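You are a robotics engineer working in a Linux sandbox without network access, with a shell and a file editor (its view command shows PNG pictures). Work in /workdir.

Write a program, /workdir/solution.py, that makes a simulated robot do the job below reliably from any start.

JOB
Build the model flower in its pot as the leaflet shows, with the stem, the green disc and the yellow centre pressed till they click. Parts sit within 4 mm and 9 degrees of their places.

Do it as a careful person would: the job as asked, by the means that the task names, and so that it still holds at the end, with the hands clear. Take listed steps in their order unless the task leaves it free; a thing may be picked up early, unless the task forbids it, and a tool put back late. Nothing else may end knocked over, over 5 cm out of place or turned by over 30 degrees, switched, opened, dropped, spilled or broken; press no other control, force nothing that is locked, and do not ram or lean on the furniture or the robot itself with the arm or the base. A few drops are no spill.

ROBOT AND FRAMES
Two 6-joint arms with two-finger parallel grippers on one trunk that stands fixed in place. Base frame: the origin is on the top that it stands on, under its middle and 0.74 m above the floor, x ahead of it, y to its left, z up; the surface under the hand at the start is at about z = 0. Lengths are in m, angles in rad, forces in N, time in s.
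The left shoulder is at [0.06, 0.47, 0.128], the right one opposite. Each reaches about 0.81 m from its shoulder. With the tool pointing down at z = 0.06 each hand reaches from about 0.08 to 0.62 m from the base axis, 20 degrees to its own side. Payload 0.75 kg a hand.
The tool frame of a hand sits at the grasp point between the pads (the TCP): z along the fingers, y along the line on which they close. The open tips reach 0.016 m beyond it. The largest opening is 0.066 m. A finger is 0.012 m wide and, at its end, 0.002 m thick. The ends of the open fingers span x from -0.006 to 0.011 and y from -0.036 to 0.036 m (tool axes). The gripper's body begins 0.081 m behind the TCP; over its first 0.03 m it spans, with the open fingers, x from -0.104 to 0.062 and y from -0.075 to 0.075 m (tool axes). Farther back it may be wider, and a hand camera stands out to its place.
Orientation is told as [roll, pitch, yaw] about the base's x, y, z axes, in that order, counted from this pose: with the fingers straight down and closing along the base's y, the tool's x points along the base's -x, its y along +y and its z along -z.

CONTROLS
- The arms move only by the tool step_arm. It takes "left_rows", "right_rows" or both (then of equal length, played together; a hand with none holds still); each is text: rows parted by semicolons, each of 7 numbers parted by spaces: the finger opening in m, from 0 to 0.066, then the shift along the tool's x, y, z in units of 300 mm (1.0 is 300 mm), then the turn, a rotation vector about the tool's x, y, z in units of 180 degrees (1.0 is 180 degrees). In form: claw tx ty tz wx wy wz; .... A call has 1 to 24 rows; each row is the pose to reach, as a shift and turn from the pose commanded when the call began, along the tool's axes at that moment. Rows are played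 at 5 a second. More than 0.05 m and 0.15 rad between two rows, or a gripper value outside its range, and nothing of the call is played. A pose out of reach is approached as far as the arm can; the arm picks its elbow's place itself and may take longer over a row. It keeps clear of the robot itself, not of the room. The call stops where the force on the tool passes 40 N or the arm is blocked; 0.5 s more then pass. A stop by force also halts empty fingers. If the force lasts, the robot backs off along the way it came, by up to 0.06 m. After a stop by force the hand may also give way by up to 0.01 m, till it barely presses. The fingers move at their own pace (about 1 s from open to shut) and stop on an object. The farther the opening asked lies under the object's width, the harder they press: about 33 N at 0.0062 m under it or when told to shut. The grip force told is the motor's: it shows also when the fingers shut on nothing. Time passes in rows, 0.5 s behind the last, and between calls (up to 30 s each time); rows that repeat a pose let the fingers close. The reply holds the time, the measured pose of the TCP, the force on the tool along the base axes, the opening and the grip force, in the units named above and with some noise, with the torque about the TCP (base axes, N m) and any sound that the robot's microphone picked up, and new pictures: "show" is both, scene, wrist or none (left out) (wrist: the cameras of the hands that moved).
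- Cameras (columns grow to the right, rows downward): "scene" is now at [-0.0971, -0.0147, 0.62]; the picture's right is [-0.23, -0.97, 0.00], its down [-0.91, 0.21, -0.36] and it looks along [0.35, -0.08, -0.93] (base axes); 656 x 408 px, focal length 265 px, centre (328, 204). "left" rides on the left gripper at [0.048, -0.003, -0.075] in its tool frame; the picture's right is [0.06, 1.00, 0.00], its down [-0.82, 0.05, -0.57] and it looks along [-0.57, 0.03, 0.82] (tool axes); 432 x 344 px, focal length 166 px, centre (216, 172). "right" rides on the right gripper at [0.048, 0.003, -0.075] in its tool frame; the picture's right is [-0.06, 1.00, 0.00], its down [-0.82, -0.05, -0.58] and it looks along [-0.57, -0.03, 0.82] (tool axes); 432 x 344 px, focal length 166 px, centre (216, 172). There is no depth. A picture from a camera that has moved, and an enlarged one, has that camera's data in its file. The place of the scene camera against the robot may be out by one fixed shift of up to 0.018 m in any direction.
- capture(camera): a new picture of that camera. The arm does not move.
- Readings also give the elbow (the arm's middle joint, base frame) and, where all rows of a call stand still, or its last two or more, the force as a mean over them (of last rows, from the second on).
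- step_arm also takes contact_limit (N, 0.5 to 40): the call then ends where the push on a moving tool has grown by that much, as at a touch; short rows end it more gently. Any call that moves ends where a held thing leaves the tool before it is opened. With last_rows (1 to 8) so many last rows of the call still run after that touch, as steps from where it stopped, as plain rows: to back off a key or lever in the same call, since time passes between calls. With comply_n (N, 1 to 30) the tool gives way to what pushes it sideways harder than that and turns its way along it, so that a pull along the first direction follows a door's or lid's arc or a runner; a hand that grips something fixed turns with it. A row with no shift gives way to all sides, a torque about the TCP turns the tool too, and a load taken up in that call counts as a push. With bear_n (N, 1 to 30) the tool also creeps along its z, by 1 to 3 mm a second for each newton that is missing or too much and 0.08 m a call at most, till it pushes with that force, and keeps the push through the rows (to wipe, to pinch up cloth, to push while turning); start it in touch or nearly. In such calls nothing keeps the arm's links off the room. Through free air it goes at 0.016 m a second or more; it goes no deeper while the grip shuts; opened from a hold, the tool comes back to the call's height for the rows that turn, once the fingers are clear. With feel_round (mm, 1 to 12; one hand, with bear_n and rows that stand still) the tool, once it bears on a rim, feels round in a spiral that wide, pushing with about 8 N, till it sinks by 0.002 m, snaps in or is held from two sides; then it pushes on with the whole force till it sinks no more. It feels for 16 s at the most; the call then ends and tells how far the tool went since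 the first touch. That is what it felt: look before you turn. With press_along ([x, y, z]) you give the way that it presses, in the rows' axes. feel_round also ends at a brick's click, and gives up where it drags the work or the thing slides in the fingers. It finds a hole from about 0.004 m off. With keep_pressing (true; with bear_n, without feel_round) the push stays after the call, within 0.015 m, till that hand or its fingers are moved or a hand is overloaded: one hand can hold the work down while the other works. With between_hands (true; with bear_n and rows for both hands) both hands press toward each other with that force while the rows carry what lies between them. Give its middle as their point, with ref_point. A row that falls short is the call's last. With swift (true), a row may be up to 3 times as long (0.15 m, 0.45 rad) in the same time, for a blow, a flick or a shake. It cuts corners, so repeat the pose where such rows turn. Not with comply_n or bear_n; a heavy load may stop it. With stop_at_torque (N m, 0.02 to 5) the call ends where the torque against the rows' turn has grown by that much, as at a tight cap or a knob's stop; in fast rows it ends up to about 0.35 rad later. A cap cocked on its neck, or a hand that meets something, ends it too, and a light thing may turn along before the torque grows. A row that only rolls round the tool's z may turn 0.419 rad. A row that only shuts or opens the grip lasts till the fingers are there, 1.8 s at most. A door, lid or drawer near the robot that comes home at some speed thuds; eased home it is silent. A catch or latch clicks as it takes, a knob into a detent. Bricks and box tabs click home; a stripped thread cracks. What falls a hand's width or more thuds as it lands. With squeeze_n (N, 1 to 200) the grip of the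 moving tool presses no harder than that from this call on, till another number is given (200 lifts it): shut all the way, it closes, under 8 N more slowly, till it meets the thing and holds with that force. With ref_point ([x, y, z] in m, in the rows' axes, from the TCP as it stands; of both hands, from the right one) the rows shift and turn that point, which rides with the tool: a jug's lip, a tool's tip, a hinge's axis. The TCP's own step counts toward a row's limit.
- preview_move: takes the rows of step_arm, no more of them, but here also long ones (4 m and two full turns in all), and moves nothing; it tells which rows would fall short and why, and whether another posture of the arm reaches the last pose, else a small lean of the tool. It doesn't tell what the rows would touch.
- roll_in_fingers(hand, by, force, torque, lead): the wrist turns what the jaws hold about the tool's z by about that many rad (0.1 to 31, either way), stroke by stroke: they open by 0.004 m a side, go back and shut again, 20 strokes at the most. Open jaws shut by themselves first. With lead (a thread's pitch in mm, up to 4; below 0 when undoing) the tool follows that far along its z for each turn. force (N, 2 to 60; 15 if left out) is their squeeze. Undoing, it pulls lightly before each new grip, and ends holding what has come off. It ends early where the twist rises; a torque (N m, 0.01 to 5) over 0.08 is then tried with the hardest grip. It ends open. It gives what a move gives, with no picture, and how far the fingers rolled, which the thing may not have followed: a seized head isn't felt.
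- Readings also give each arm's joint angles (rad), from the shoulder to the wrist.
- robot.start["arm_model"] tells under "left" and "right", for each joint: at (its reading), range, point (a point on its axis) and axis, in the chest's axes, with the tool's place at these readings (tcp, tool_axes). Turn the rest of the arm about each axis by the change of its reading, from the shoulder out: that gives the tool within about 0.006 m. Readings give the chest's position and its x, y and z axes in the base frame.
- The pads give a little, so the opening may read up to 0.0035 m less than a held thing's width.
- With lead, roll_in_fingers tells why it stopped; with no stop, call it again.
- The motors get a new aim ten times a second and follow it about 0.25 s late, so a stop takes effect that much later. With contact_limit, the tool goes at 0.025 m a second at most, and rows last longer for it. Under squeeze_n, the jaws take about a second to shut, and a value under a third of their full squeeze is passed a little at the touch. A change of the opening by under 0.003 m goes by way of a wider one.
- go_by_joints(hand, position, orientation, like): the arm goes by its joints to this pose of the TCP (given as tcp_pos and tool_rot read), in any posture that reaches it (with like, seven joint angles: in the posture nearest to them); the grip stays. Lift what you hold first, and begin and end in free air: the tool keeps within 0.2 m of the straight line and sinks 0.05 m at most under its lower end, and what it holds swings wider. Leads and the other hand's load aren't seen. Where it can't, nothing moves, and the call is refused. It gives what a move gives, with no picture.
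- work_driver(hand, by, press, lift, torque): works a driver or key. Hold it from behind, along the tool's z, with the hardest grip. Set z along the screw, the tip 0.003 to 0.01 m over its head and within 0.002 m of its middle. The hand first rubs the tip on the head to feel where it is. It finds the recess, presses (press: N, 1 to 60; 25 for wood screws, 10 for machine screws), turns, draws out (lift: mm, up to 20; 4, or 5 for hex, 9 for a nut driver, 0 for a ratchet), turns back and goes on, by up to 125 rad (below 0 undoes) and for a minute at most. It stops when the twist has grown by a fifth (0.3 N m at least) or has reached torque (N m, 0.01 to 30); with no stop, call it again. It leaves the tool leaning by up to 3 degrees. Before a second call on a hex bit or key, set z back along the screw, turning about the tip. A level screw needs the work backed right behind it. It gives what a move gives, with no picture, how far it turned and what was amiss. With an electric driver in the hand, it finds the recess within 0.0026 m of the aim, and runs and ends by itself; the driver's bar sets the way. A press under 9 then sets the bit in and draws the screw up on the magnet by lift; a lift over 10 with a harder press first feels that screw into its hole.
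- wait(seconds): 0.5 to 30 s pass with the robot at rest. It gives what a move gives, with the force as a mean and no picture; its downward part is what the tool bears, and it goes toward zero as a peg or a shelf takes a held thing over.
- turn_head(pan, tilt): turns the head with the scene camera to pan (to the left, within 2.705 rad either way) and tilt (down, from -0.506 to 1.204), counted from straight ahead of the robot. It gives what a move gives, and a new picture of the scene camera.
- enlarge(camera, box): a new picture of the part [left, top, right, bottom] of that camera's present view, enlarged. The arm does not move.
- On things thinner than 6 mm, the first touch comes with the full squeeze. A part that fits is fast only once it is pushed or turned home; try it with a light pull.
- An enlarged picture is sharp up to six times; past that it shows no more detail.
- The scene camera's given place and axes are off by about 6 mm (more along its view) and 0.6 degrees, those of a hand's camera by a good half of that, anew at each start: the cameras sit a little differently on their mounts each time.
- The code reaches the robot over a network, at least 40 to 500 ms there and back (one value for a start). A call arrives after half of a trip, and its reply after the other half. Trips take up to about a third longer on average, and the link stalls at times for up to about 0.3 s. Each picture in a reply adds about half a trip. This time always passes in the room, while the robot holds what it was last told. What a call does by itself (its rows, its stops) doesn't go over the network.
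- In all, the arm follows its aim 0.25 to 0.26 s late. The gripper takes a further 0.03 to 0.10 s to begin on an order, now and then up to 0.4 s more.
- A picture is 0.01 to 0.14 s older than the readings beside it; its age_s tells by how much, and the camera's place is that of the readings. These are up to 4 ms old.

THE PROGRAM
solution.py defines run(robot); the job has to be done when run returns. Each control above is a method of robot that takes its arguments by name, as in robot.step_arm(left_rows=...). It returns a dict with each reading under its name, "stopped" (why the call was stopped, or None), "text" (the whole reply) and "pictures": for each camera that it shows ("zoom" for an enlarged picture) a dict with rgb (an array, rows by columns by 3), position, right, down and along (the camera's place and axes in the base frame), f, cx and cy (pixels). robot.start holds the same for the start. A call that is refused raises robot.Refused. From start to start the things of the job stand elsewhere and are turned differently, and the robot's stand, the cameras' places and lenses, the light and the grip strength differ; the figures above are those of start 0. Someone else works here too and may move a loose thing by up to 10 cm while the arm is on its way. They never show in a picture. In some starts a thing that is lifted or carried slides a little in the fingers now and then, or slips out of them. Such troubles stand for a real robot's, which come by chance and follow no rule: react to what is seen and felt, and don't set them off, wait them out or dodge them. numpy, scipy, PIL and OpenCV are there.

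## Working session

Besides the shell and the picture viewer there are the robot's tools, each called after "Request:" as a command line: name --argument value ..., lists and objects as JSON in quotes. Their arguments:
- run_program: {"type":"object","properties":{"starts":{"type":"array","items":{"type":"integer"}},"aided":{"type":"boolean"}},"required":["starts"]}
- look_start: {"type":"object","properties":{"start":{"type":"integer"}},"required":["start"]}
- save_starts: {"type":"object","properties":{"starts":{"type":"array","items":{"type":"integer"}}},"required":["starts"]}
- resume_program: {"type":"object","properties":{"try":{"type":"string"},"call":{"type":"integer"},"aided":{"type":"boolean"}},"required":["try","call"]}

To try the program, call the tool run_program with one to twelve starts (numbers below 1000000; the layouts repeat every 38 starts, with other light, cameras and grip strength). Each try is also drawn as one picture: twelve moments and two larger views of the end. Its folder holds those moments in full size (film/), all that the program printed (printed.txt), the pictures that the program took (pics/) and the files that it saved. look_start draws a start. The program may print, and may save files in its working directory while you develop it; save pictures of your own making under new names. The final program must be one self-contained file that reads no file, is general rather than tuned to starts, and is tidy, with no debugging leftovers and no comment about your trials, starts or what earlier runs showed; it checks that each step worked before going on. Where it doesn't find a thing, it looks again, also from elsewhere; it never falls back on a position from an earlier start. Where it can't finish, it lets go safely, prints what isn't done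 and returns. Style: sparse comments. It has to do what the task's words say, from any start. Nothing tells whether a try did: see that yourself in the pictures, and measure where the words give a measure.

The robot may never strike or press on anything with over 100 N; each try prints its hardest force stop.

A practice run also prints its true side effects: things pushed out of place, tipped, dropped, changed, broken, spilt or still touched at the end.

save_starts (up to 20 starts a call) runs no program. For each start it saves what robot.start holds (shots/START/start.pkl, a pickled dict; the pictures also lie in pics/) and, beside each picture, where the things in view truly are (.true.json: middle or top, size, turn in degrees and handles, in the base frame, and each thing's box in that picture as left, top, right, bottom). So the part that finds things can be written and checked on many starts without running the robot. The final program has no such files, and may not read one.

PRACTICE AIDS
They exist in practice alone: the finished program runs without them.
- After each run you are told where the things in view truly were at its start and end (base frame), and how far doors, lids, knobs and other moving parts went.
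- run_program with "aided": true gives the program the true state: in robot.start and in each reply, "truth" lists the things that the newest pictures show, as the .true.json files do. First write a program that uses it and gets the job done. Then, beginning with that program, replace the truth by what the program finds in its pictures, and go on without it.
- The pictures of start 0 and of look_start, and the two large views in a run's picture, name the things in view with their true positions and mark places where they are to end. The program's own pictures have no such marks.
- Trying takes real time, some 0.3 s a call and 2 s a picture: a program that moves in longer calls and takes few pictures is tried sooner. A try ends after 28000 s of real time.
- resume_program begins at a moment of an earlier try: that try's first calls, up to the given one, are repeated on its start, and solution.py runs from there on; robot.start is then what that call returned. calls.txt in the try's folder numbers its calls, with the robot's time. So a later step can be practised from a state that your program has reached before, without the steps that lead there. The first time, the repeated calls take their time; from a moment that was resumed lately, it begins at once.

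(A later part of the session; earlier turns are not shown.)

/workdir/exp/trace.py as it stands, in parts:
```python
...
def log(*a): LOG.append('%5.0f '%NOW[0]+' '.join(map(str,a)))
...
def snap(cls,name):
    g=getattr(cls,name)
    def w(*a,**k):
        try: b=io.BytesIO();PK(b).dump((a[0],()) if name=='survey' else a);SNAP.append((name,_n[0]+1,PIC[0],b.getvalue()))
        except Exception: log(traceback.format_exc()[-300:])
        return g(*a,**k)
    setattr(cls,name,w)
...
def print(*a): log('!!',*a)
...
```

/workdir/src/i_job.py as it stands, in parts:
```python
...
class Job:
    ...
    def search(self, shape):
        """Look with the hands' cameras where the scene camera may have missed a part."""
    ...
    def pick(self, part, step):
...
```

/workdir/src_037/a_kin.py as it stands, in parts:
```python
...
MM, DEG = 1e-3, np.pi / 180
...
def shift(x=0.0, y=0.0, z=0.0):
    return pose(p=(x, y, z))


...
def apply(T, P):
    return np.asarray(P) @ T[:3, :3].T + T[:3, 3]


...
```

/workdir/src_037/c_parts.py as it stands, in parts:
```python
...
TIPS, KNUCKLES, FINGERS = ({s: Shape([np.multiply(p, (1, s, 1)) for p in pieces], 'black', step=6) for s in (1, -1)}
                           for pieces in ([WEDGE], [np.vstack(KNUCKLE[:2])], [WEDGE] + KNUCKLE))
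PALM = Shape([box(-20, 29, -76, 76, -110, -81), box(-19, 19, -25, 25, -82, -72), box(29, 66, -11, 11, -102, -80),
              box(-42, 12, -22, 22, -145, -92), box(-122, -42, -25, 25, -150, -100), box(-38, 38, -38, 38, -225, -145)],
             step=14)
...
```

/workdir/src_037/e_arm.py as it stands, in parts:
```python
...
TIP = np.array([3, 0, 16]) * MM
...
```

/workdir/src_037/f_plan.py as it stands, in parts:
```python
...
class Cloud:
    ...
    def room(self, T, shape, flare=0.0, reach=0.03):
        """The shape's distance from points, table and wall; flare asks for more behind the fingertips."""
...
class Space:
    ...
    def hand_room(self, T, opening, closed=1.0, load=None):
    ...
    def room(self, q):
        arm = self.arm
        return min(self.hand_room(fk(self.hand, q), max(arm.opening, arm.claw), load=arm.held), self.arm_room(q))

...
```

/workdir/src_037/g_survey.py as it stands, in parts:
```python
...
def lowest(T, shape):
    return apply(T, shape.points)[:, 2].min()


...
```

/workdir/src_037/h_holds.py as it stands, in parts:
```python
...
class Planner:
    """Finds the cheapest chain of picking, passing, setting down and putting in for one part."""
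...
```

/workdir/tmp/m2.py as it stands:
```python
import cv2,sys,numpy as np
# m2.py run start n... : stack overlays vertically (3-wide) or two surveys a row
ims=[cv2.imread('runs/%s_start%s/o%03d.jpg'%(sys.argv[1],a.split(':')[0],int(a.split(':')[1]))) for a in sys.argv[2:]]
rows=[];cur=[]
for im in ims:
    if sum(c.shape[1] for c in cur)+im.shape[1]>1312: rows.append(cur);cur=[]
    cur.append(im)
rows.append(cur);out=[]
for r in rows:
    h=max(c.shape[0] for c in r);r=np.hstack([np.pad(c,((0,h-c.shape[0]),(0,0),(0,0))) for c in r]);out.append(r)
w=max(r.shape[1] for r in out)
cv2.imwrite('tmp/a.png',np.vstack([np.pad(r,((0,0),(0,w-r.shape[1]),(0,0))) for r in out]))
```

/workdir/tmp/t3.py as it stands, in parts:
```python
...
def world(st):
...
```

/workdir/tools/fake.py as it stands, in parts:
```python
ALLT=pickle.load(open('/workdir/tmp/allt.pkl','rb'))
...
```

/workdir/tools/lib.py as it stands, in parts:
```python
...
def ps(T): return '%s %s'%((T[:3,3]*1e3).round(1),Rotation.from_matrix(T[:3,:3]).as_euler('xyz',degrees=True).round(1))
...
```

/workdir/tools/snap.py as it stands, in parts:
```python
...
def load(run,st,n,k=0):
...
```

```bash
cd /workdir; cat tools/lib.py | head -30; cat tmp/t3.py; cat > tmp/u1.py <<'E'
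exec(open('/workdir/tools/snap.py').read())
name,a=load('038',2032,33);j,arm,part=a[:3]
b=j.bench
print(ps(b.boards[0].T), ps(part.world))
h=j.step.hold
P=Planner(b,part,{},[],j.rng)
for more in (4,7,15):
    print(more,P.spaces[h.hand].hand_room(part.world@h.T,h.width+more*MM,h.width)*1e3)
print(ps(part.world@h.T), apply(part.world@h.T,TIP))
import json
for o in json.load(open(glob.glob('shots/18/pics/*scene.true.json')[0])):
    print(o if 'board' in str(o) else '',end='')
E
python3 tmp/u1.py
```

```text
import glob,pickle,json,sys,time,os
for _f in sorted(glob.glob('/workdir/src/*.py')): exec(compile(open(_f).read(),_f,'exec'))
np.set_printoptions(precision=3,suppress=True,linewidth=170)
def pics(run):
    L=pickle.load(open(f'/workdir/runs/{run}/log.pkl','rb'))
    return [(l[1],list(l[3]['pictures'].values())[0],l[5],l) for l in L if l[3].get('pictures')]
def loadpic(f):
    p=json.load(open(f[:-4]+'.json')); p['rgb']=cv2.imread(f)[...,::-1].copy(); return p
def save(f,im): cv2.imwrite(f,im[...,::-1])
def draw(view,sights,s=2,text=''):
    im=cv2.resize(np.clip(view.rgb,0,255).astype('u1'),None,fx=s,fy=s,interpolation=cv2.INTER_CUBIC)
    for si in sights:
        if si.view is not view: continue
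        for (P,n,e,c),m in zip(si.sets,si.matches()):
            uv=view.pixels(apply(view.seen(si.node),P))
            for a,b in zip(uv,m):
                cv2.circle(im,tuple(np.round(((a+0.5)*s-0.5)*16).astype(int)),int(7*s),(0,60,255) if b>0.5 else (255,0,0),-1,cv2.LINE_AA,4)
    if text:
        cv2.putText(im,text,(3,14),0,0.45,(0,0,0),3);cv2.putText(im,text,(3,14),0,0.45,(255,255,0),1)
    return im
def tile(ims,cols,f='/workdir/tmp/a.png'):
    h=max(i.shape[0] for i in ims);w=max(i.shape[1] for i in ims);rows=(len(ims)+cols-1)//cols
    M=np.zeros((rows*h,cols*w,3),'u1')
    for k,i in enumerate(ims): M[k//cols*h:k//cols*h+i.shape[0],k%cols*w:k%cols*w+i.shape[1]]=i
    save(f,M)
def fit_shape(build,p,sig,sights,free,iters=8,reg=None,reach=(6,4)):
    """Bundle: shape params p (dict name->value; sig name->prior sd) and the nodes in free."""
    names=[n for n in sig]; p0=dict(p); prior={n:n.T.copy() for n in free}; nodes=list(free)
    for it in range(iters):
        sh=build(p)
exec(open('tools/lib.py').read());exec(open('tools/fake.py').read())
class FA:
    link_poses=Arm.link_poses
    def __init__(s,h): s.hand=h;s.base=[Node(pose(p=shoulder(h)*[1,1,0]),shape=sh) for sh in (PLATE,TURRET)];s.load=[];s.body=[];s.eye=Node(shift(.048,0,-.075))
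def world(st):
    b=Bench.__new__(Bench);b.arms=[FA(h) for h in HANDS];N=[n for n in map(from_truth,ALLT[st]) if n];b.mast=Node(shape=MAST)
    b.pot=[n for n in N if n.shape is POT][0];b.leaflet=([n for n in N if n.shape is LEAFLET]+[Node(upright((.6,0,0),-np.pi/2),shape=LEAFLET)])[0]
    b.boards=[n for n in N if n.shape in BOARDS];b.loose=[n for n in N if n.shape in COUNTS];b.built=[];b.wall=.724
    for n in b.loose:
        t=tilt_of(n.world)/DEG;m=n.middle;R=None;y=np.arctan2(-n.T[0,1],n.T[1,1])
        if t>120: R=RESTS[n.shape][1]
        elif n.shape is PETAL and t>40: R=turn(EX,t*DEG)@turn(EY,.2)
        elif n.shape is LEAF and t>70: R=RESTS[LEAF][2]
        if R is not None: n.T=turn(EZ,y)@R;n.T[:3,3]=m-n.T[:3,:3]@n.shape.middle
        if n.shape is not STEM: b.settle(n,Node(pose(p=m+EZ)))
    return b
rng=np.random.default_rng(0)
def choose(b,shape):
    parts=[p for p in b.loose if p.shape is shape];seats=b.seats(shape)
    if COUNTS[shape]==1: return parts[0],dict.fromkeys(seats,0)
    H=[h for h in HOLDS[shape] if h.cost<NEVER];P=[Planner(b,p,{},[],rng) for p in parts]
    picks=np.array([[pl.pick(h,pl.part.world)[0] for h in H] for pl in P]);puts=np.array([[P[0].insertion(h,s.world) for s in seats] for h in H])
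    C=np.minimum((picks[:,:,None]+puts).min(1),8);C+=[[6*ramp(norm((p.middle-b.pot.middle)[:2]),.1,.16)] for p in parts];r,c=linear_sum_assignment(C);k=np.argmin(C[r,c])
    return parts[r[k]],{s:2.0*(i!=c[k]) for i,s in enumerate(seats)}
for st in map(int,sys.argv[1:]):
    b=world(st);out=[];t0=time.time()
    for sh in list(COUNTS)[:int(os.environ.get("N",5))]:
        while any(p.shape is sh for p in b.loose):
            p,seats=choose(b,sh);pl=Planner(b,p,seats,[],rng)
            try:
                S=pl.plan();seat=S[-1].where
                if S[-1].kind=='aside': out.append('ASIDE');raise Trouble
                if S[0].hold not in HOLDS[sh]: out.append('askew')
                out.append(NAMES[sh][0].upper()+':'+S[0].hold.hand[0]+''.join({'rest':'_','pass':'^'}[s.kind]+s.hold.hand[0] for s in S[1:-1])+('!' if S[-1].hold.zone=='blade' else '')+'%.0f/%.0f'%(pl.pick(S[0].hold,p.world)[0],pl.insertion(S[-1].hold,seat.world)))
            except Trouble: out.append(NAMES[sh].upper()+'-FAIL');seat=list(seats)[0]
            b.loose.remove(p);p.parent=seat.parent;p.T=seat.T@(turn(EY,.1)@shift(z=.001) if sh is PETAL else np.eye(4));b.built.append(p)
    print(st,'t%.0f'%(time.time()-t0),' '.join(out),flush=True)
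[280.1 176.1  -0. ] [  0.    0.  -90.1] [347.   27.3  13.6] [  1.5  49.7 165.1]
4 0.9007559969686348
7 0.9007559969686348
15 0.9007559969686348
[287.6  44.5  21.2] [178.7 -41.7 -15.2] [0.3   0.041 0.011]
```

```bash
cd /workdir; cat > tmp/u1.py <<'E'
exec(open('/workdir/tools/snap.py').read())
for n in (33,38,43):
    name,a=load('038',2032,n);j,arm,part=a[:3]
    b=j.bench
    h=j.step.hold
    P=Planner(b,part,{},[],j.rng);T=part.world@h.T;C=P.spaces[h.hand].with_base
    print('palm',C.room(T,PALM,.065)*1e3,C.room(T,PALM)*1e3,'low',lowest(T,PALM)*1e3, apply(T,PALM.points)[np.argmin(apply(T,PALM.points)[:,2])])
    for more in (4,7,15):
        print(more,[round(C.room(T@shift(y=s*(h.width+more*MM)/2),FINGERS[s],.03)*1e3,1) for s in (1,-1)],lowest(T@shift(y=(h.width+more*MM)/2),FINGERS[1])*1e3,apply(T@shift(y=-(h.width+more*MM)/2),TIP))
    print(P.pick(h,part.world))
E
python3 tmp/u1.py; grep -A8 "#32 pin" runs/038_start2032/log.txt | cut -c1-200; ls runs/038_start2032/ | grep -v "^o[0-9]"; python3 -c "
import json,glob
for o in json.load(open(glob.glob('shots/18/pics/*scene.true.json')[0])): print(str(o)[:200])" | head -20
```

```text
palm 0.9007559969686348 7.925592362880707 low 14.208230576906761 [0.143 0.112 0.014]
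4 [np.float64(8.2), np.float64(1.8)] 8.19494431276301 [0.305 0.059 0.011]
7 [np.float64(8.2), np.float64(1.8)] 8.219701984824257 [0.306 0.06  0.011]
15 [np.float64(8.3), np.float64(1.5)] 8.285722443654247 [0.307 0.064 0.011]
(np.float64(1.834955804458151), 0.048799999999999996)
palm 1.573838537129062 8.589645847678185 low 14.139992868946035 [0.145 0.105 0.014]
4 [np.float64(8.2), np.float64(3.7)] 8.155143764680881 [0.307 0.053 0.011]
7 [np.float64(8.2), np.float64(3.4)] 8.17889494321571 [0.308 0.054 0.011]
15 [np.float64(8.2), np.float64(1.6)] 8.242231419308583 [0.309 0.058 0.011]
(np.float64(1.5490569335612427), 0.048799999999999996)
palm 4.546466647119055 11.388460174202919 low 16.218618241101293 [0.113 0.055 0.016]
4 [np.float64(8.1), np.float64(5.0)] 8.115598188401046 [0.289 0.052 0.011]
7 [np.float64(8.1), np.float64(4.1)] 8.115294042049204 [0.29  0.054 0.011]
15 [np.float64(8.1), np.float64(2.7)] 8.114482985110943 [0.291 0.058 0.011]
(np.float64(0.7425576916336754), 0.048799999999999996)
  255 #32 pin 0.00 0.31 0.42 leaf [347.   27.3  13.6] [  1.5  49.7 165.1] 0.85
  255 plan pick r:blade/34:-8+ insert r:blade/34:-8+
  265 take leaf r:blade/34:-8+ open 49
  273   #33 aim 0.89 [ 11.3 -10.6 -51.4] [ 0.6 -0.2  1. ] e[16  5  2][ 1 -1  0]
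  278   #34 aim 0.89 [  0.2   0.4 -18.5] [-0.4 -0.8 -0.5] e[15  4  1][1 0 0]
  280   #35 aim 0.85 [ 1.  -1.1 -6.3] [0.7 0.3 0.3] e[14  3  1][1 0 0]
  280   gripped 48.1
  280 !! Setback: the right hand cannot get at the leaf.
  292 #36 survey built 2 loose 11 missing [0, 0, 0, 0, 0] pot [357.6 -83.8   0.5] [-0.1 -0.1 60.2]
calls.txt
film
film.png
keep.pkl
log.txt
pics
printed.txt
snap.pkl
solution.py
time_s
things
```

```bash
cd /workdir; rm -f tmp/a.png; python3 tmp/m2.py 038 2032:38 2032:39 2032:40 2032:43 2032:44 2032:45; python3 - <<'E'
import cv2,numpy as np
a=cv2.imread('tmp/a.png');b=cv2.imread('runs/038_start2032/film/05_364s.png');print(b.shape)
b=cv2.resize(b,None,fx=a.shape[1]/b.shape[1]*.6,fy=a.shape[1]/b.shape[1]*.6)
cv2.imwrite('tmp/a.png',np.vstack([a,np.pad(b,((0,0),(0,a.shape[1]-b.shape[1]),(0,0)))]))
E
grep -A7 "#42 pin\|#37 pin" runs/038_start2032/log.txt | cut -c1-200; ls runs/038_start2032/things; grep -n "^ *[0-9]* .*27[5-9]\.\|28[0-1]\.[0-9] *s" runs/038_start2032/calls.txt | cut -c1-200 | head -5; head -c 600 runs/038_start2032/calls.txt
```

```text
(400, 640, 3)
  306 #37 pin 0.00 0.01 0.21 leaf [349.1  21.4  13.5] [  1.4  49.7 165.2] 0.85
  306 plan pick r:blade/34:-8+ insert r:blade/34:-8+
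  318 take leaf r:blade/34:-8+ open 49
  325   #38 aim 0.92 [ 16.1  -5.5 -50.2] [0.1 0.2 0.5] e[18  0  2][ 0 -1  0]
  329   #39 aim 0.88 [ -0.1  -0.2 -18.1] [ 0.3 -1.   0.1] e[17  0  1][1 0 0]
  331   #40 aim 0.85 [-0.3 -1.1 -7.1] [0.7 0.2 0.1] e[15  0  1][0 0 0]
  331   gripped 48.4
  331 !! Setback: the right hand cannot get at the leaf.
--
  356 #42 pin 0.60 0.07 0.02 leaf [331.3  21.1  13.4] [ -0.   49.2 164.5] 0.70
  356 plan pick r:blade/34:-8+ insert r:blade/34:-8+
  366 take leaf r:blade/34:-8+ open 49
  374   #43 aim 0.89 [  3.7  -0.7 -61.3] [ 0.1 -1.   0.3] e[2 0 2][0 0 0]
  378   #44 aim 0.88 [  0.2   1.3 -19.9] [ 0.6 -0.3  0.2] e[2 0 1][1 1 0]
  380   #45 aim 0.84 [ 0.2 -2.2 -6.1] [0.8 0.3 0.4] e[2 0 1][1 0 0]
  380   gripped 48.4
  380 !! Setback: the right hand cannot get at the leaf.
179:179 275.0 s step_arm
180:180 276.4 s step_arm
181:181 277.8 s step_arm
182:182 278.2 s enlarge
183:183 280.4 s step_arm
1 1.2 s turn_head
2 2.4 s go_by_joints
3 4.8 s step_arm
4 6.4 s step_arm
5 6.7 s capture
6 8.4 s step_arm
7 8.7 s capture
8 9.9 s go_by_joints
9 12.3 s step_arm
10 13.9 s step_arm
11 14.2 s capture
12 16.2 s step_arm
13 16.4 s capture
14 16.9 s enlarge
15 17.4 s enlarge
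16 17.8 s capture
17 18.4 s enlarge
18 18.9 s enlarge
19 19.4 s capture
20 20.0 s enlarge
21 20.5 s enlarge
22 20.9 s enlarge
23 21.4 s enlarge
24 22.2 s enlarge
25 23.5 s enlarge
26 24.2 s enlarge
27 24.9 s enlarge
28 25.7 s enlarge
29 26.5 s enlarge
30 27.3 s enlarge
31 28.2 s enlarge
32 29.1 s enlarge
33 30.0 s enlarge
34 30ls: cannot access 'runs/038_start2032/things': No such file or directory
```

View /workdir/tmp/a.png

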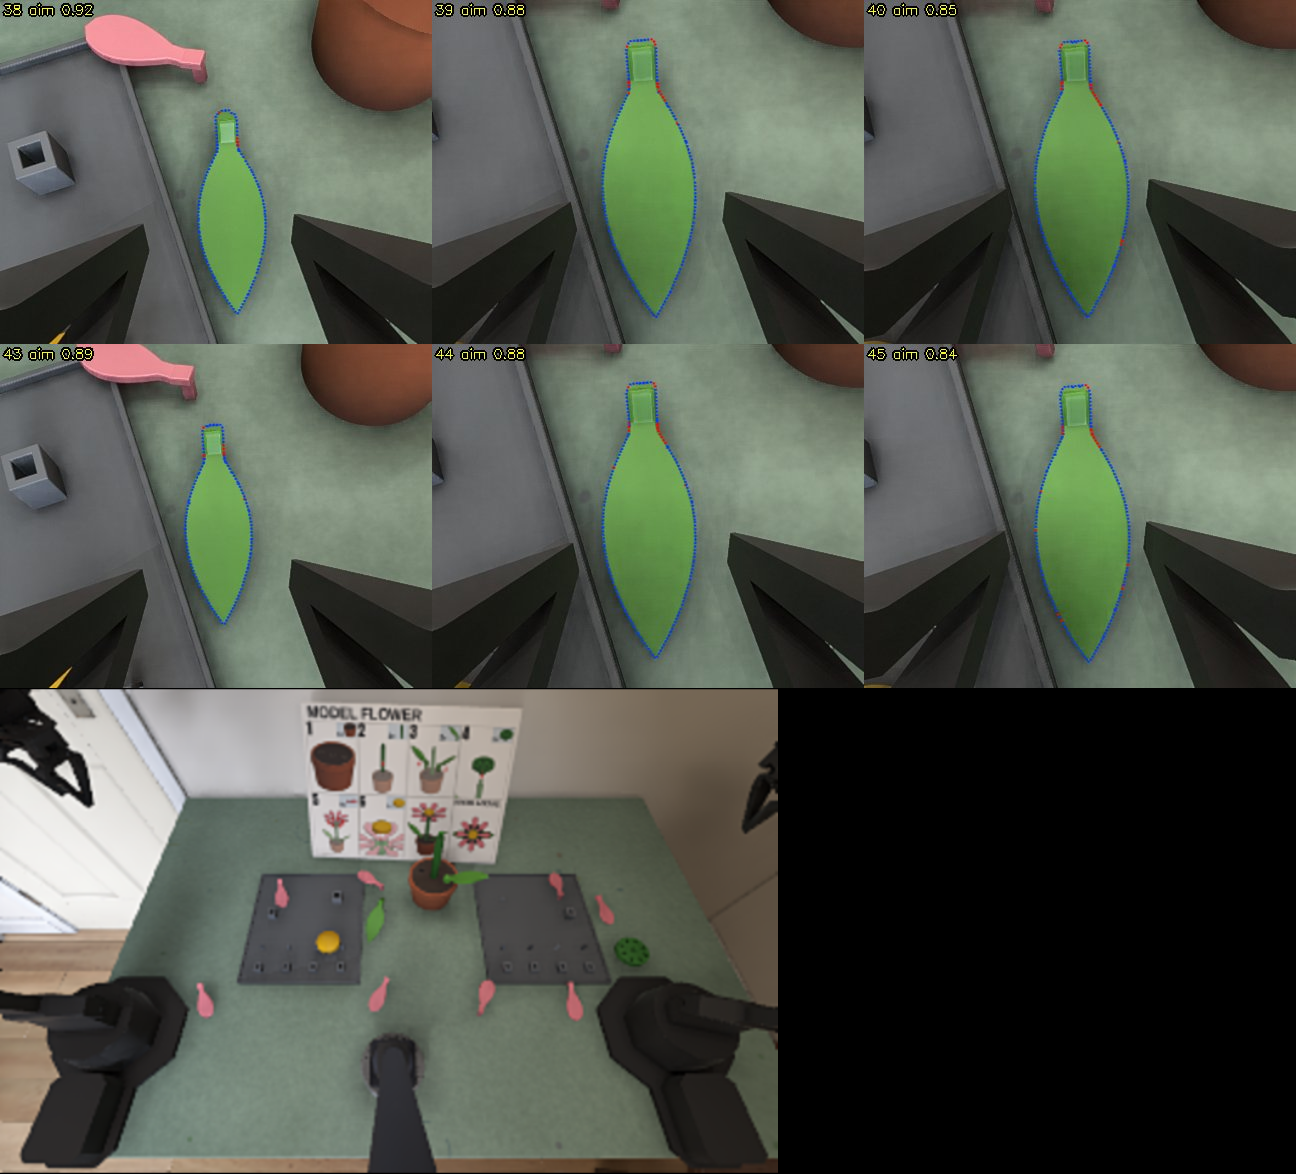

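```bash
cd /workdir; cp -r src src_038; cat tools/fake.py | head -20; cat > tmp/u2.py <<'E'
exec(open('tools/lib.py').read());exec(open('tools/fake.py').read())
for st in range(38):
    out=[]
    for o in ALLT[st]:
        n=o['name']
        if 'tilt' not in o: continue
        t=o['tilt']
        if 'petal' in n and not 5<t<28 or 'leaf' in n and 'leaflet' not in n and not 38<t<58 or 'disc' in n and t>5 or 'centre' in n and t>5:
            out.append('%s t%.0f z%.0f'%(n[6:11],t,o['centre'][2]*1e3))
    print(st,out)
E
python3 tmp/u2.py
```

```text
ALLT=pickle.load(open('/workdir/tmp/allt.pkl','rb'))
def from_truth(o):
    if 'yaw' not in o: return
    n=o['name'];c=np.array(o['centre']);R=rot(EZ*o['yaw']*DEG)@rot(EY*o['tilt']*DEG)
    for k,sh in (('pot',POT),('petal',PETAL),('leaflet',LEAFLET),('leaf',LEAF),('stem parts',BOARDS[0]),('blossom parts',BOARDS[1]),('stem',STEM),('disc',DISC),('centre',CENTRE)):
        if k in n: return Node(pose(R,c-R@sh.middle),shape=sh)
class Fake:
    def __init__(s,st,run='022'):
        s.K=pickle.load(open(f'/workdir/runs/{run}_start{st}/keep.pkl','rb'));s.wide=s.K[0][1];s.truth=s.K[0][2]['truth'];s.q=s.K[0][2]['q']
        T=[k[1]['rgb'] for k in s.K[1:17]];s.mos=np.vstack([np.hstack(T[4*i:4*i+4]) for i in range(4)]);s.n=0
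    def capture(s,camera): return {'pictures':{camera:s.wide}}
    def enlarge(s,camera,box):
        l,t,r,b=box;k=min(656/(r-l),408/(b-t));w,h=round((r-l)*k),round((b-t)*k);s.n+=1
        M=np.array([[4/k,0,4*l+2/k-.5],[0,4/k,4*t+2/k-.5]])
        src=s.mos if k>2.5 else cv2.GaussianBlur(s.mos,(0,0),1.4/k)
        im=cv2.warpAffine(src,M,(w,h),flags=cv2.INTER_LINEAR|cv2.WARP_INVERSE_MAP)
        return {'pictures':{'zoom':{**s.wide,'rgb':im,'f':s.wide['f']*k,'cx':(s.wide['cx']-l)*k,'cy':(s.wide['cy']-t)*k}}}
0 [' flow t10 z13']
1 []
2 ['leaf t60 z9']
3 ['petal t65 z16']
4 []
5 ['petal t51 z14', 'petal t30 z13', 'leaf t146 z14']
6 ['petal t172 z7']
7 []
8 ['petal t70 z16', 'petal t68 z16']
9 ['petal t69 z16', 'leaf t82 z22']
10 ['petal t62 z15']
11 ['petal t172 z7', 'petal t34 z11', 'leaf t58 z8']
12 ['petal t31 z16']
13 ['petal t60 z15']
14 []
15 ['petal t76 z16']
16 []
17 ['petal t29 z5']
18 []
19 [' flow t10 z13']
20 ['petal t30 z5']
21 ['petal t0 z20', 'leaf t85 z26']
22 ['petal t29 z7', 'leaf t146 z14']
23 []
24 []
25 ['petal t172 z13']
26 ['petal t0 z20', 'petal t89 z18', 'leaf t68 z19', ' flow t10 z13']
27 []
28 ['petal t30 z7']
29 ['petal t28 z7']
30 ['petal t66 z16']
31 [' flow t10 z13']
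32 ['petal t35 z6']
33 []
34 []
35 ['petal t172 z7', 'petal t30 z5', 'leaf t63 z10']
36 ['petal t37 z12', 'leaf t146 z20']
37 ['leaf t59 z9', 'leaf t146 z14']
```

```bash
cd /workdir; cat tools/sb.py; for r in 026 027 028 029 030 032 033 034 035 036 037; do echo == $r; python3 tools/sb.py $r 2>/dev/null | sed 's/real.*press [0-9]*//' | cut -c1-230; done
```

```text
import sys,re,glob,itertools
for f in sorted(glob.glob('runs/%s_start*/log.txt'%sys.argv[1]),key=lambda f:int(re.search(r'start(\d+)',f)[1])):
    L=[(int(l.split()[0]),l.split('!!')[1].strip().replace('Setback: ','').replace('the ','')[:48]) for l in open(f) if '!!' in l]
    txt=open(f).read()
    print(re.search(r'start(\d+)',f)[1],re.search(r'real.*',txt)[0],'enter %d peck %d press %d'%(txt.count(' enter'),txt.count('peck 5'),txt.count('PRESS')),' | '.join('%d %s%s'%(g[0][0],k,' x%d'%len(g) if len(g)>1 else '') for k,g in ((k,list(g)) for k,g in itertools.groupby(L,key=lambda x:x[1]))))
== 026
2  187 leaf sticks. | 504 leaf would not go in. x2 | 1557 The flower is built.
3  309 leaf would not go in. x3 | 675 leaf did not stay in. | 698 leaf is not where it was. x11 | 873 Not done: leaf, disc, petal, petal, petal, petal
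4  158 cannot see leaf over its place. x2 | 1165 The flower is built.
6  181 left hand cannot get at leaf. x2 | 651 right hand missed petal. x2 | 1231 The flower is built.
11  196 leaf is not where it was. | 1105 The flower is built.
21  259 cannot see leaf over its place. | 265 no free way for right arm. | 1463 left arm cannot reach. | 1540 right arm fell short. | 1590 The flower is built.
== 027
3  902 petal turned in fingers. | 980 left hand cannot get at petal. | 1020 left arm stopped in row 4 (left hand): held thin | 1062 left hand missed petal. | 1245 The flower is built.
10  515 petal is not where it was. | 1498 right arm stopped in row 9 (right hand): held th | 1685 The flower is built.
12  331 right arm stopped in row 1 (right hand): held th | 364 disc is not where it was. | 1191 The flower is built.
13  802 left arm stopped in row 6 (left hand): force on  | 1113 The flower is built.
14  1066 petal sticks. | 1259 The flower is built.
17  77 cannot see stem over its place. | 1269 The flower is built.
20  333 right arm fell short. | 1124 The flower is built.
36  1050 The flower is built.
== 028
45  768 petal is not where it was. | 984 The flower is built.
53  1153 centre is not where it was. x2 | 1238 The flower is built.
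54  1179 The flower is built.
56  1125 The flower is built.
57  1130 The flower is built.
60  983 The flower is built.
61  1380 The flower is built.
62  1025 centre is not where it was. | 1100 The flower is built.
63  1056 left hand missed petal. | 1104 left arm stopped in row 3 (left hand): held thin | 1148 left arm stopped in row 4 (left hand): held thin | 1338 The flower is built.
64  1131 The flower is built.
== 029
65  1080 The flower is built.
66  1138 The flower is built.
67  1308 The flower is built.
68  886 right arm cannot reach. | 1033 petal sat badly in fingers. | 1210 The flower is built.
69  147 right arm stopped in row 8 (right hand): held th | 989 left arm stopped in row 8 (left hand): held thin | 1312 The flower is built.
70  56 stem is not where it was. | 593 right arm stopped in row 9 (right hand): held th | 1157 left arm stopped in row 4 (left hand): held thin | 1354 The flower is built.
71  972 The flower is built.
72  320 disc is not where it was. | 1000 The flower is built.
73  246 leaf is not where it was. x2 | 714 petal slipped out. | 715 right arm stopped in row 1 (right hand): held th | 1103 left hand missed petal. | 1305 The flower is built.
75  1051 The flower is built.
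== 030
0  1394 The flower is built.
14  1124 The flower is built.
20  1240 The flower is built.
68  1136 petal sat badly in fingers. | 1354 The flower is built.
== 032
== 033
== 034
== 035
== 036
== 037
1010  1179 The flower is built.
2012  1145 The flower is built.
2013  1081 The flower is built.
2016  1130 The flower is built.
2018  1111 The flower is built.
2033  128 leaf slipped out. | 130 right arm stopped in row 1 (right hand): held th | 202 right arm fell short. | 723 petal sticks. | 1337 The flower is built.
2045  760 right arm stopped in row 9 (right hand): held th | 1222 The flower is built.
2052  1014 The flower is built.
```

```bash
cd /workdir; cat > tmp/u3.py <<'E'
import glob,re
for f in sorted(glob.glob('runs/0[23]*/log.txt')):
    if int(f[5:8])<26: continue
    L=open(f).read().split('\n')
    for i,l in enumerate(L):
        m=re.search(r'#(\d+) pin .* petal \[([^\]]*)\] \[([^\]]*)\] ([\d.]+)',l)
        if m and float(m[4])>.42:
            r=[float(x) for x in m[3].split()]
            if 28<abs(r[0])<135:
                nx=[]
                for k in L[i+1:i+40]:
                    if 'survey' in k: break
                    if 'plan' in k or '!!' in k: nx.append(k[6:].replace('plan ','').replace('Setback: ','').replace('root','r').replace('blade','b').replace('insert','ins')[:70])
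                    if 'gripped' in k: nx.append('g'+k.split()[-1])
                if nx[0]!='NONE': print(f[5:-8],m[1],[round(x) for x in r],' | '.join(nx)[:210])
E
python3 tmp/u3.py
```

```text
026_start11 155 [33, 9, 15] pick r:r/9:-20+ ins r:r/9:-20+ | g9.0 | ins r:r/9:-19+
027_start10 169 [62, -2, -63] pick r:b/3:89- pass l:r/9:-50- rest r:r/9:-50+ ins r:r/9:-50+ | g2.9 | pass l:r/9:-50- rest r:r/9:-50+ ins r:r/9:-50+ | g8.9 | rest r:r/9:-50+ ins r:r/9:-50+
027_start13 124 [-61, -2, -73] pick l:b/6:-38- rest l:r/9:-10+ ins l:r/9:-10+ | g22.9 | !! the left arm stopped in row 6 (left hand): the force on the tool pa
027_start13 148 [-33, 10, -52] pick l:r/11:-10- ins l:r/11:-10- | g9.2 | ins l:r/11:-10-
027_start3 140 [66, -5, 79] pick l:r/11:36- ins l:r/11:36- | g13.8 | !! the left hand cannot get at the petal.
027_start3 145 [66, -4, 78] pick l:r/11:36+ ins l:r/11:36+ | g3.7 | !! the left arm stopped in row 4 (left hand): the held thing left the 
027_start36 150 [36, 9, 96] pick r:r/9:10- ins r:r/9:10- | g9.1 | ins r:r/9:11-
028_start53 96 [77, -10, -74] pick l:b/23:19+ pass r:r/9:-50+ ins r:r/9:-50+ | g26.4 | aside l:b/23:14+
028_start64 148 [-88, -7, 126] pick l:b/3:79- pass r:r/9:-50+ rest l:r/9:10- ins l:r/9:10- | g3.0 | pass r:r/9:-50- rest l:r/9:10- ins l:r/9:10- | g8.9 | rest l:r/9:10- ins l:r/9:10-
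029_start68 141 [66, -4, -28] pick r:b/21:-41- aside r:b/21:-41- | g2.7 | !! the petal sat badly in the fingers.
029_start68 149 [88, -11, -151] pick r:b/3:89- pass l:r/9:-40+ ins l:r/9:-40+ | g2.6 | pass l:r/9:-30+ ins l:r/9:-30+ | g8.5 | ins l:r/9:-30+
029_start70 166 [-34, 10, 170] pick l:r/11:45- ins l:r/11:45- | g2.8 | !! the left arm stopped in row 4 (left hand): the held thing left the 
029_start70 172 [-88, -11, 163] pick l:b/3:79- pass r:r/9:-10+ ins r:r/9:-10+ | g2.6 | pass r:r/9:-10+ ins r:r/9:-10+ | g9.3 | ins r:r/9:-10+
030_start68 153 [66, -4, -28] pick r:b/21:-41- aside r:b/21:-41- | g2.9 | !! the petal sat badly in the fingers.
030_start68 161 [88, -11, 172] pick r:b/3:79- pass l:r/9:-0- ins l:r/9:-0- | g2.8 | pass l:r/9:-0- ins l:r/9:-0- | g9.0 | ins l:r/9:-0-
037_start2012 150 [36, 10, 96] pick r:r/11:-10+ ins r:r/11:-10+ | g9.3 | ins r:r/11:-8+
038_start1001 127 [-61, -2, -73] pick l:r/11:-40+ ins l:r/11:-40+ | g24.7 | !! the left hand cannot get at the petal.
038_start1001 150 [-60, -2, -73] pick l:r/11:-40+ ins l:r/11:-40+ | g0.0 | !! the left arm stopped in row 1 (left hand): the held thing left the 
038_start1001 156 [-75, -8, -70] pick l:b/3:89- pass r:r/9:-50+ rest l:r/9:-10+ ins l:r/9:-10+ | g2.8 | pass r:r/9:-50+ rest l:r/9:-10+ ins l:r/9:-10+ | g8.1 | rest l:r/9:-10+ ins l:r/9:-10+
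038_start2046 126 [-34, 10, 170] pick r:r/11:36+ ins r:r/11:36+ | g8.7 | pass l:b/23:139+ pass r:r/9:-0+ ins r:r/9:-0+ | g25.3 | pass r:r/9:-10+ ins r:r/9:-10+ | g8.4 | ins r:r/9:-9+
038_start2057 156 [49, 4, 156] pick l:b/23:-41+ aside l:b/23:-41+ | g29.2 | !! the left hand cannot get at the petal.
038_start2057 162 [49, 3, 156] pick l:b/23:19- rest l:r/9:10+ ins l:r/9:10+ | g26.6 | !! the left arm stopped in row 5 (left hand): the force on the tool pa
038_start2057 166 [49, 4, 156] pick l:b/24:-41- rest l:r/9:20+ ins l:r/9:20+ | g29.2 | !! the left hand missed the petal.
038_start2082 147 [66, -4, -27] pick r:b/21:-41- aside r:b/21:-41- | g26.9 | !! the right hand missed the petal.
038_start2093 149 [67, -4, 78] pick l:r/11:10+ rest r:r/9:20- ins r:r/9:20- | g15.0 | !! the left hand missed the petal.
038_start2093 171 [88, -10, 79] pick l:r/11:10- rest r:r/9:20- ins r:r/9:20- | g14.8 | !! the left hand cannot get at the petal.
038_start2093 182 [89, -10, 79] pick l:r/7:160+ pass r:b/26:-56+ rest r:r/9:20- ins r:r/9:20- | g11.2 | !! the left hand cannot get at the petal.
038_start68 147 [66, -4, -28] pick r:b/21:-41- aside r:b/21:-41- | g27.6 | !! the right hand missed the petal.
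```

```bash
cd /workdir; grep -A10 "#124 pin" runs/027_start13/log.txt | cut -c1-250; grep -A9 "#156 pin\|#162 pin\|#166 pin" runs/038_start2057/log.txt | cut -c1-250; rm -f tmp/a.png; python3 tmp/m2.py 038 2057:162 2057:163 2057:164 2057:160
```

```text
  783 #124 pin 0.84 0.27 0.32 petal [253.5 355.2  12.9] [-60.7  -2.2 -73.1] 0.86
  783 plan pick l:blade/6:-38- rest l:root/9:-10+ insert l:root/9:-10+
  783 take petal l:blade/6:-38- open 21
  797   #125 aim 0.96 [ -0.3  -4.1 -62.7] [-0.4  0.5  0.3] e[2 1 1][0 0 0]
  799   #126 aim 0.95 [ -0.   -0.1 -20.2] [-0.6  0.1 -0.1] e[2 0 1][0 1 0]
  801    >> stopped in row 6 (left hand): the force on the tool passed its limit at 42 N (the readings are from after the stop); the commanded pose is now the measured one
  802   gripped 22.9
  802 !! Setback: the left arm stopped in row 6 (left hand): the force on the tool passed its limit at 42 N (the readings are from after the stop); the commanded pose is now the measured one.
  808 #127 survey built 10 loose 3 missing [0, 0, 0, 0, 0] pot [293.1  58.3   0.4] [-0.1 -0.  12.7]
  816 #128 pin 0.87 0.26 0.24 petal [481.7  22.   10.4] [  -1.    18.4 -162.7] 0.90
  816 plan pick r:root/11:10- rest l:root/9:-10+ insert l:root/9:-10+
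 1013 #156 pin 0.91 0.05 0.04 petal [252.2 326.2  14.2] [ 49.    4.3 155.6] 0.92
 1013 plan pick l:blade/23:-41+ aside l:blade/23:-41+
 1013 take petal l:blade/23:-41+ open 30
 1049   #157 aim 0.89 [  3.1   0.1 -59.6] [1.8 0.3 0.9] e[ 0 -1 -1][ 0 -1 -1]
 1054   #158 aim 0.86 [  1.5  -0.8 -21.1] [ 0.6  0.5 -0.3] e[ 1 -1  0][ 0 -1 -1]
 1056   #159 aim 0.86 [  0.6   0.4 -19.8] [0.2 0.2 0.1] e[ 1 -1  0][ 0 -1 -1]
 1059   #160 aim 0.85 [ 2.3 -1.3 -6.1] [ 0.7  0.6 -0.2] e[ 1 -1  0][ 0 -1 -1]
 1059   gripped 29.2
 1059 !! Setback: the left hand cannot get at the petal.
 1066 #161 survey built 11 loose 2 missing [0, 0, 0, 0, 0] pot [310.2  40.3  -0. ] [ 0.1 -0.1 87.3]
 1073 #162 pin 0.91 0.23 0.27 petal [252.1 326.2  14.2] [ 48.8   3.4 156.3] 0.92
 1073 plan pick l:blade/23:19- rest l:root/9:10+ insert l:root/9:10+
 1073 take petal l:blade/23:19- open 27
 1084   #163 aim 0.94 [ -1.2  -1.6 -61.1] [-0.5 -0.4  0.7] e[-1  0  2][0 0 0]
 1088   #164 aim 0.89 [ -0.3  -0.5 -19.1] [-0.2 -0.3  0.2] e[-1 -1  1][0 0 0]
 1090    >> stopped in row 5 (left hand): the force on the tool passed its limit at 43 N (the readings are from after the stop); the commanded pose is now the measured one
 1091   gripped 26.6
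 1091 !! Setback: the left arm stopped in row 5 (left hand): the force on the tool passed its limit at 43 N (the readings are from after the stop); the commanded pose is now the measured one.
 1096 #165 survey built 11 loose 2 missing [0, 0, 0, 0, 0] pot [310.2  40.3  -0. ] [ 0.1 -0.1 87.3]
 1104 #166 pin 0.91 0.09 0.38 petal [252.1 326.   14.5] [ 48.7   3.8 156. ] 0.90
 1104 plan pick l:blade/24:-41- rest l:root/9:20+ insert l:root/9:20+
 1104 take petal l:blade/24:-41- open 31
 1111   #167 aim 0.85 [ -2.2   1.  -61.6] [-1.1  0.4  1.3] e[ 0 -1  0][ 0  0 -1]
 1116   #168 aim 0.87 [  0.5   0.3 -20.3] [-0.4 -0.  -0.1] e[0 0 0][ 0  0 -1]
 1118   #169 aim 0.66 [-0.7 -1.  -5.1] [-1.7  1.   2.2] e[1 0 1][ 0 -1 -3]
 1120   #170 aim 0.47 [-1.1 -1.8 -3.6] [ 0.8 -1.5 -0.2] e[1 0 0][ 0 -1 -1]
 1122   gripped 29.2
 1122 !! Setback: the left hand missed the petal.
 1128 #171 survey built 11 loose 2 missing [0, 0, 0, 0, 0] pot [310.2  40.3  -0. ] [ 0.1 -0.1 87.3]
```

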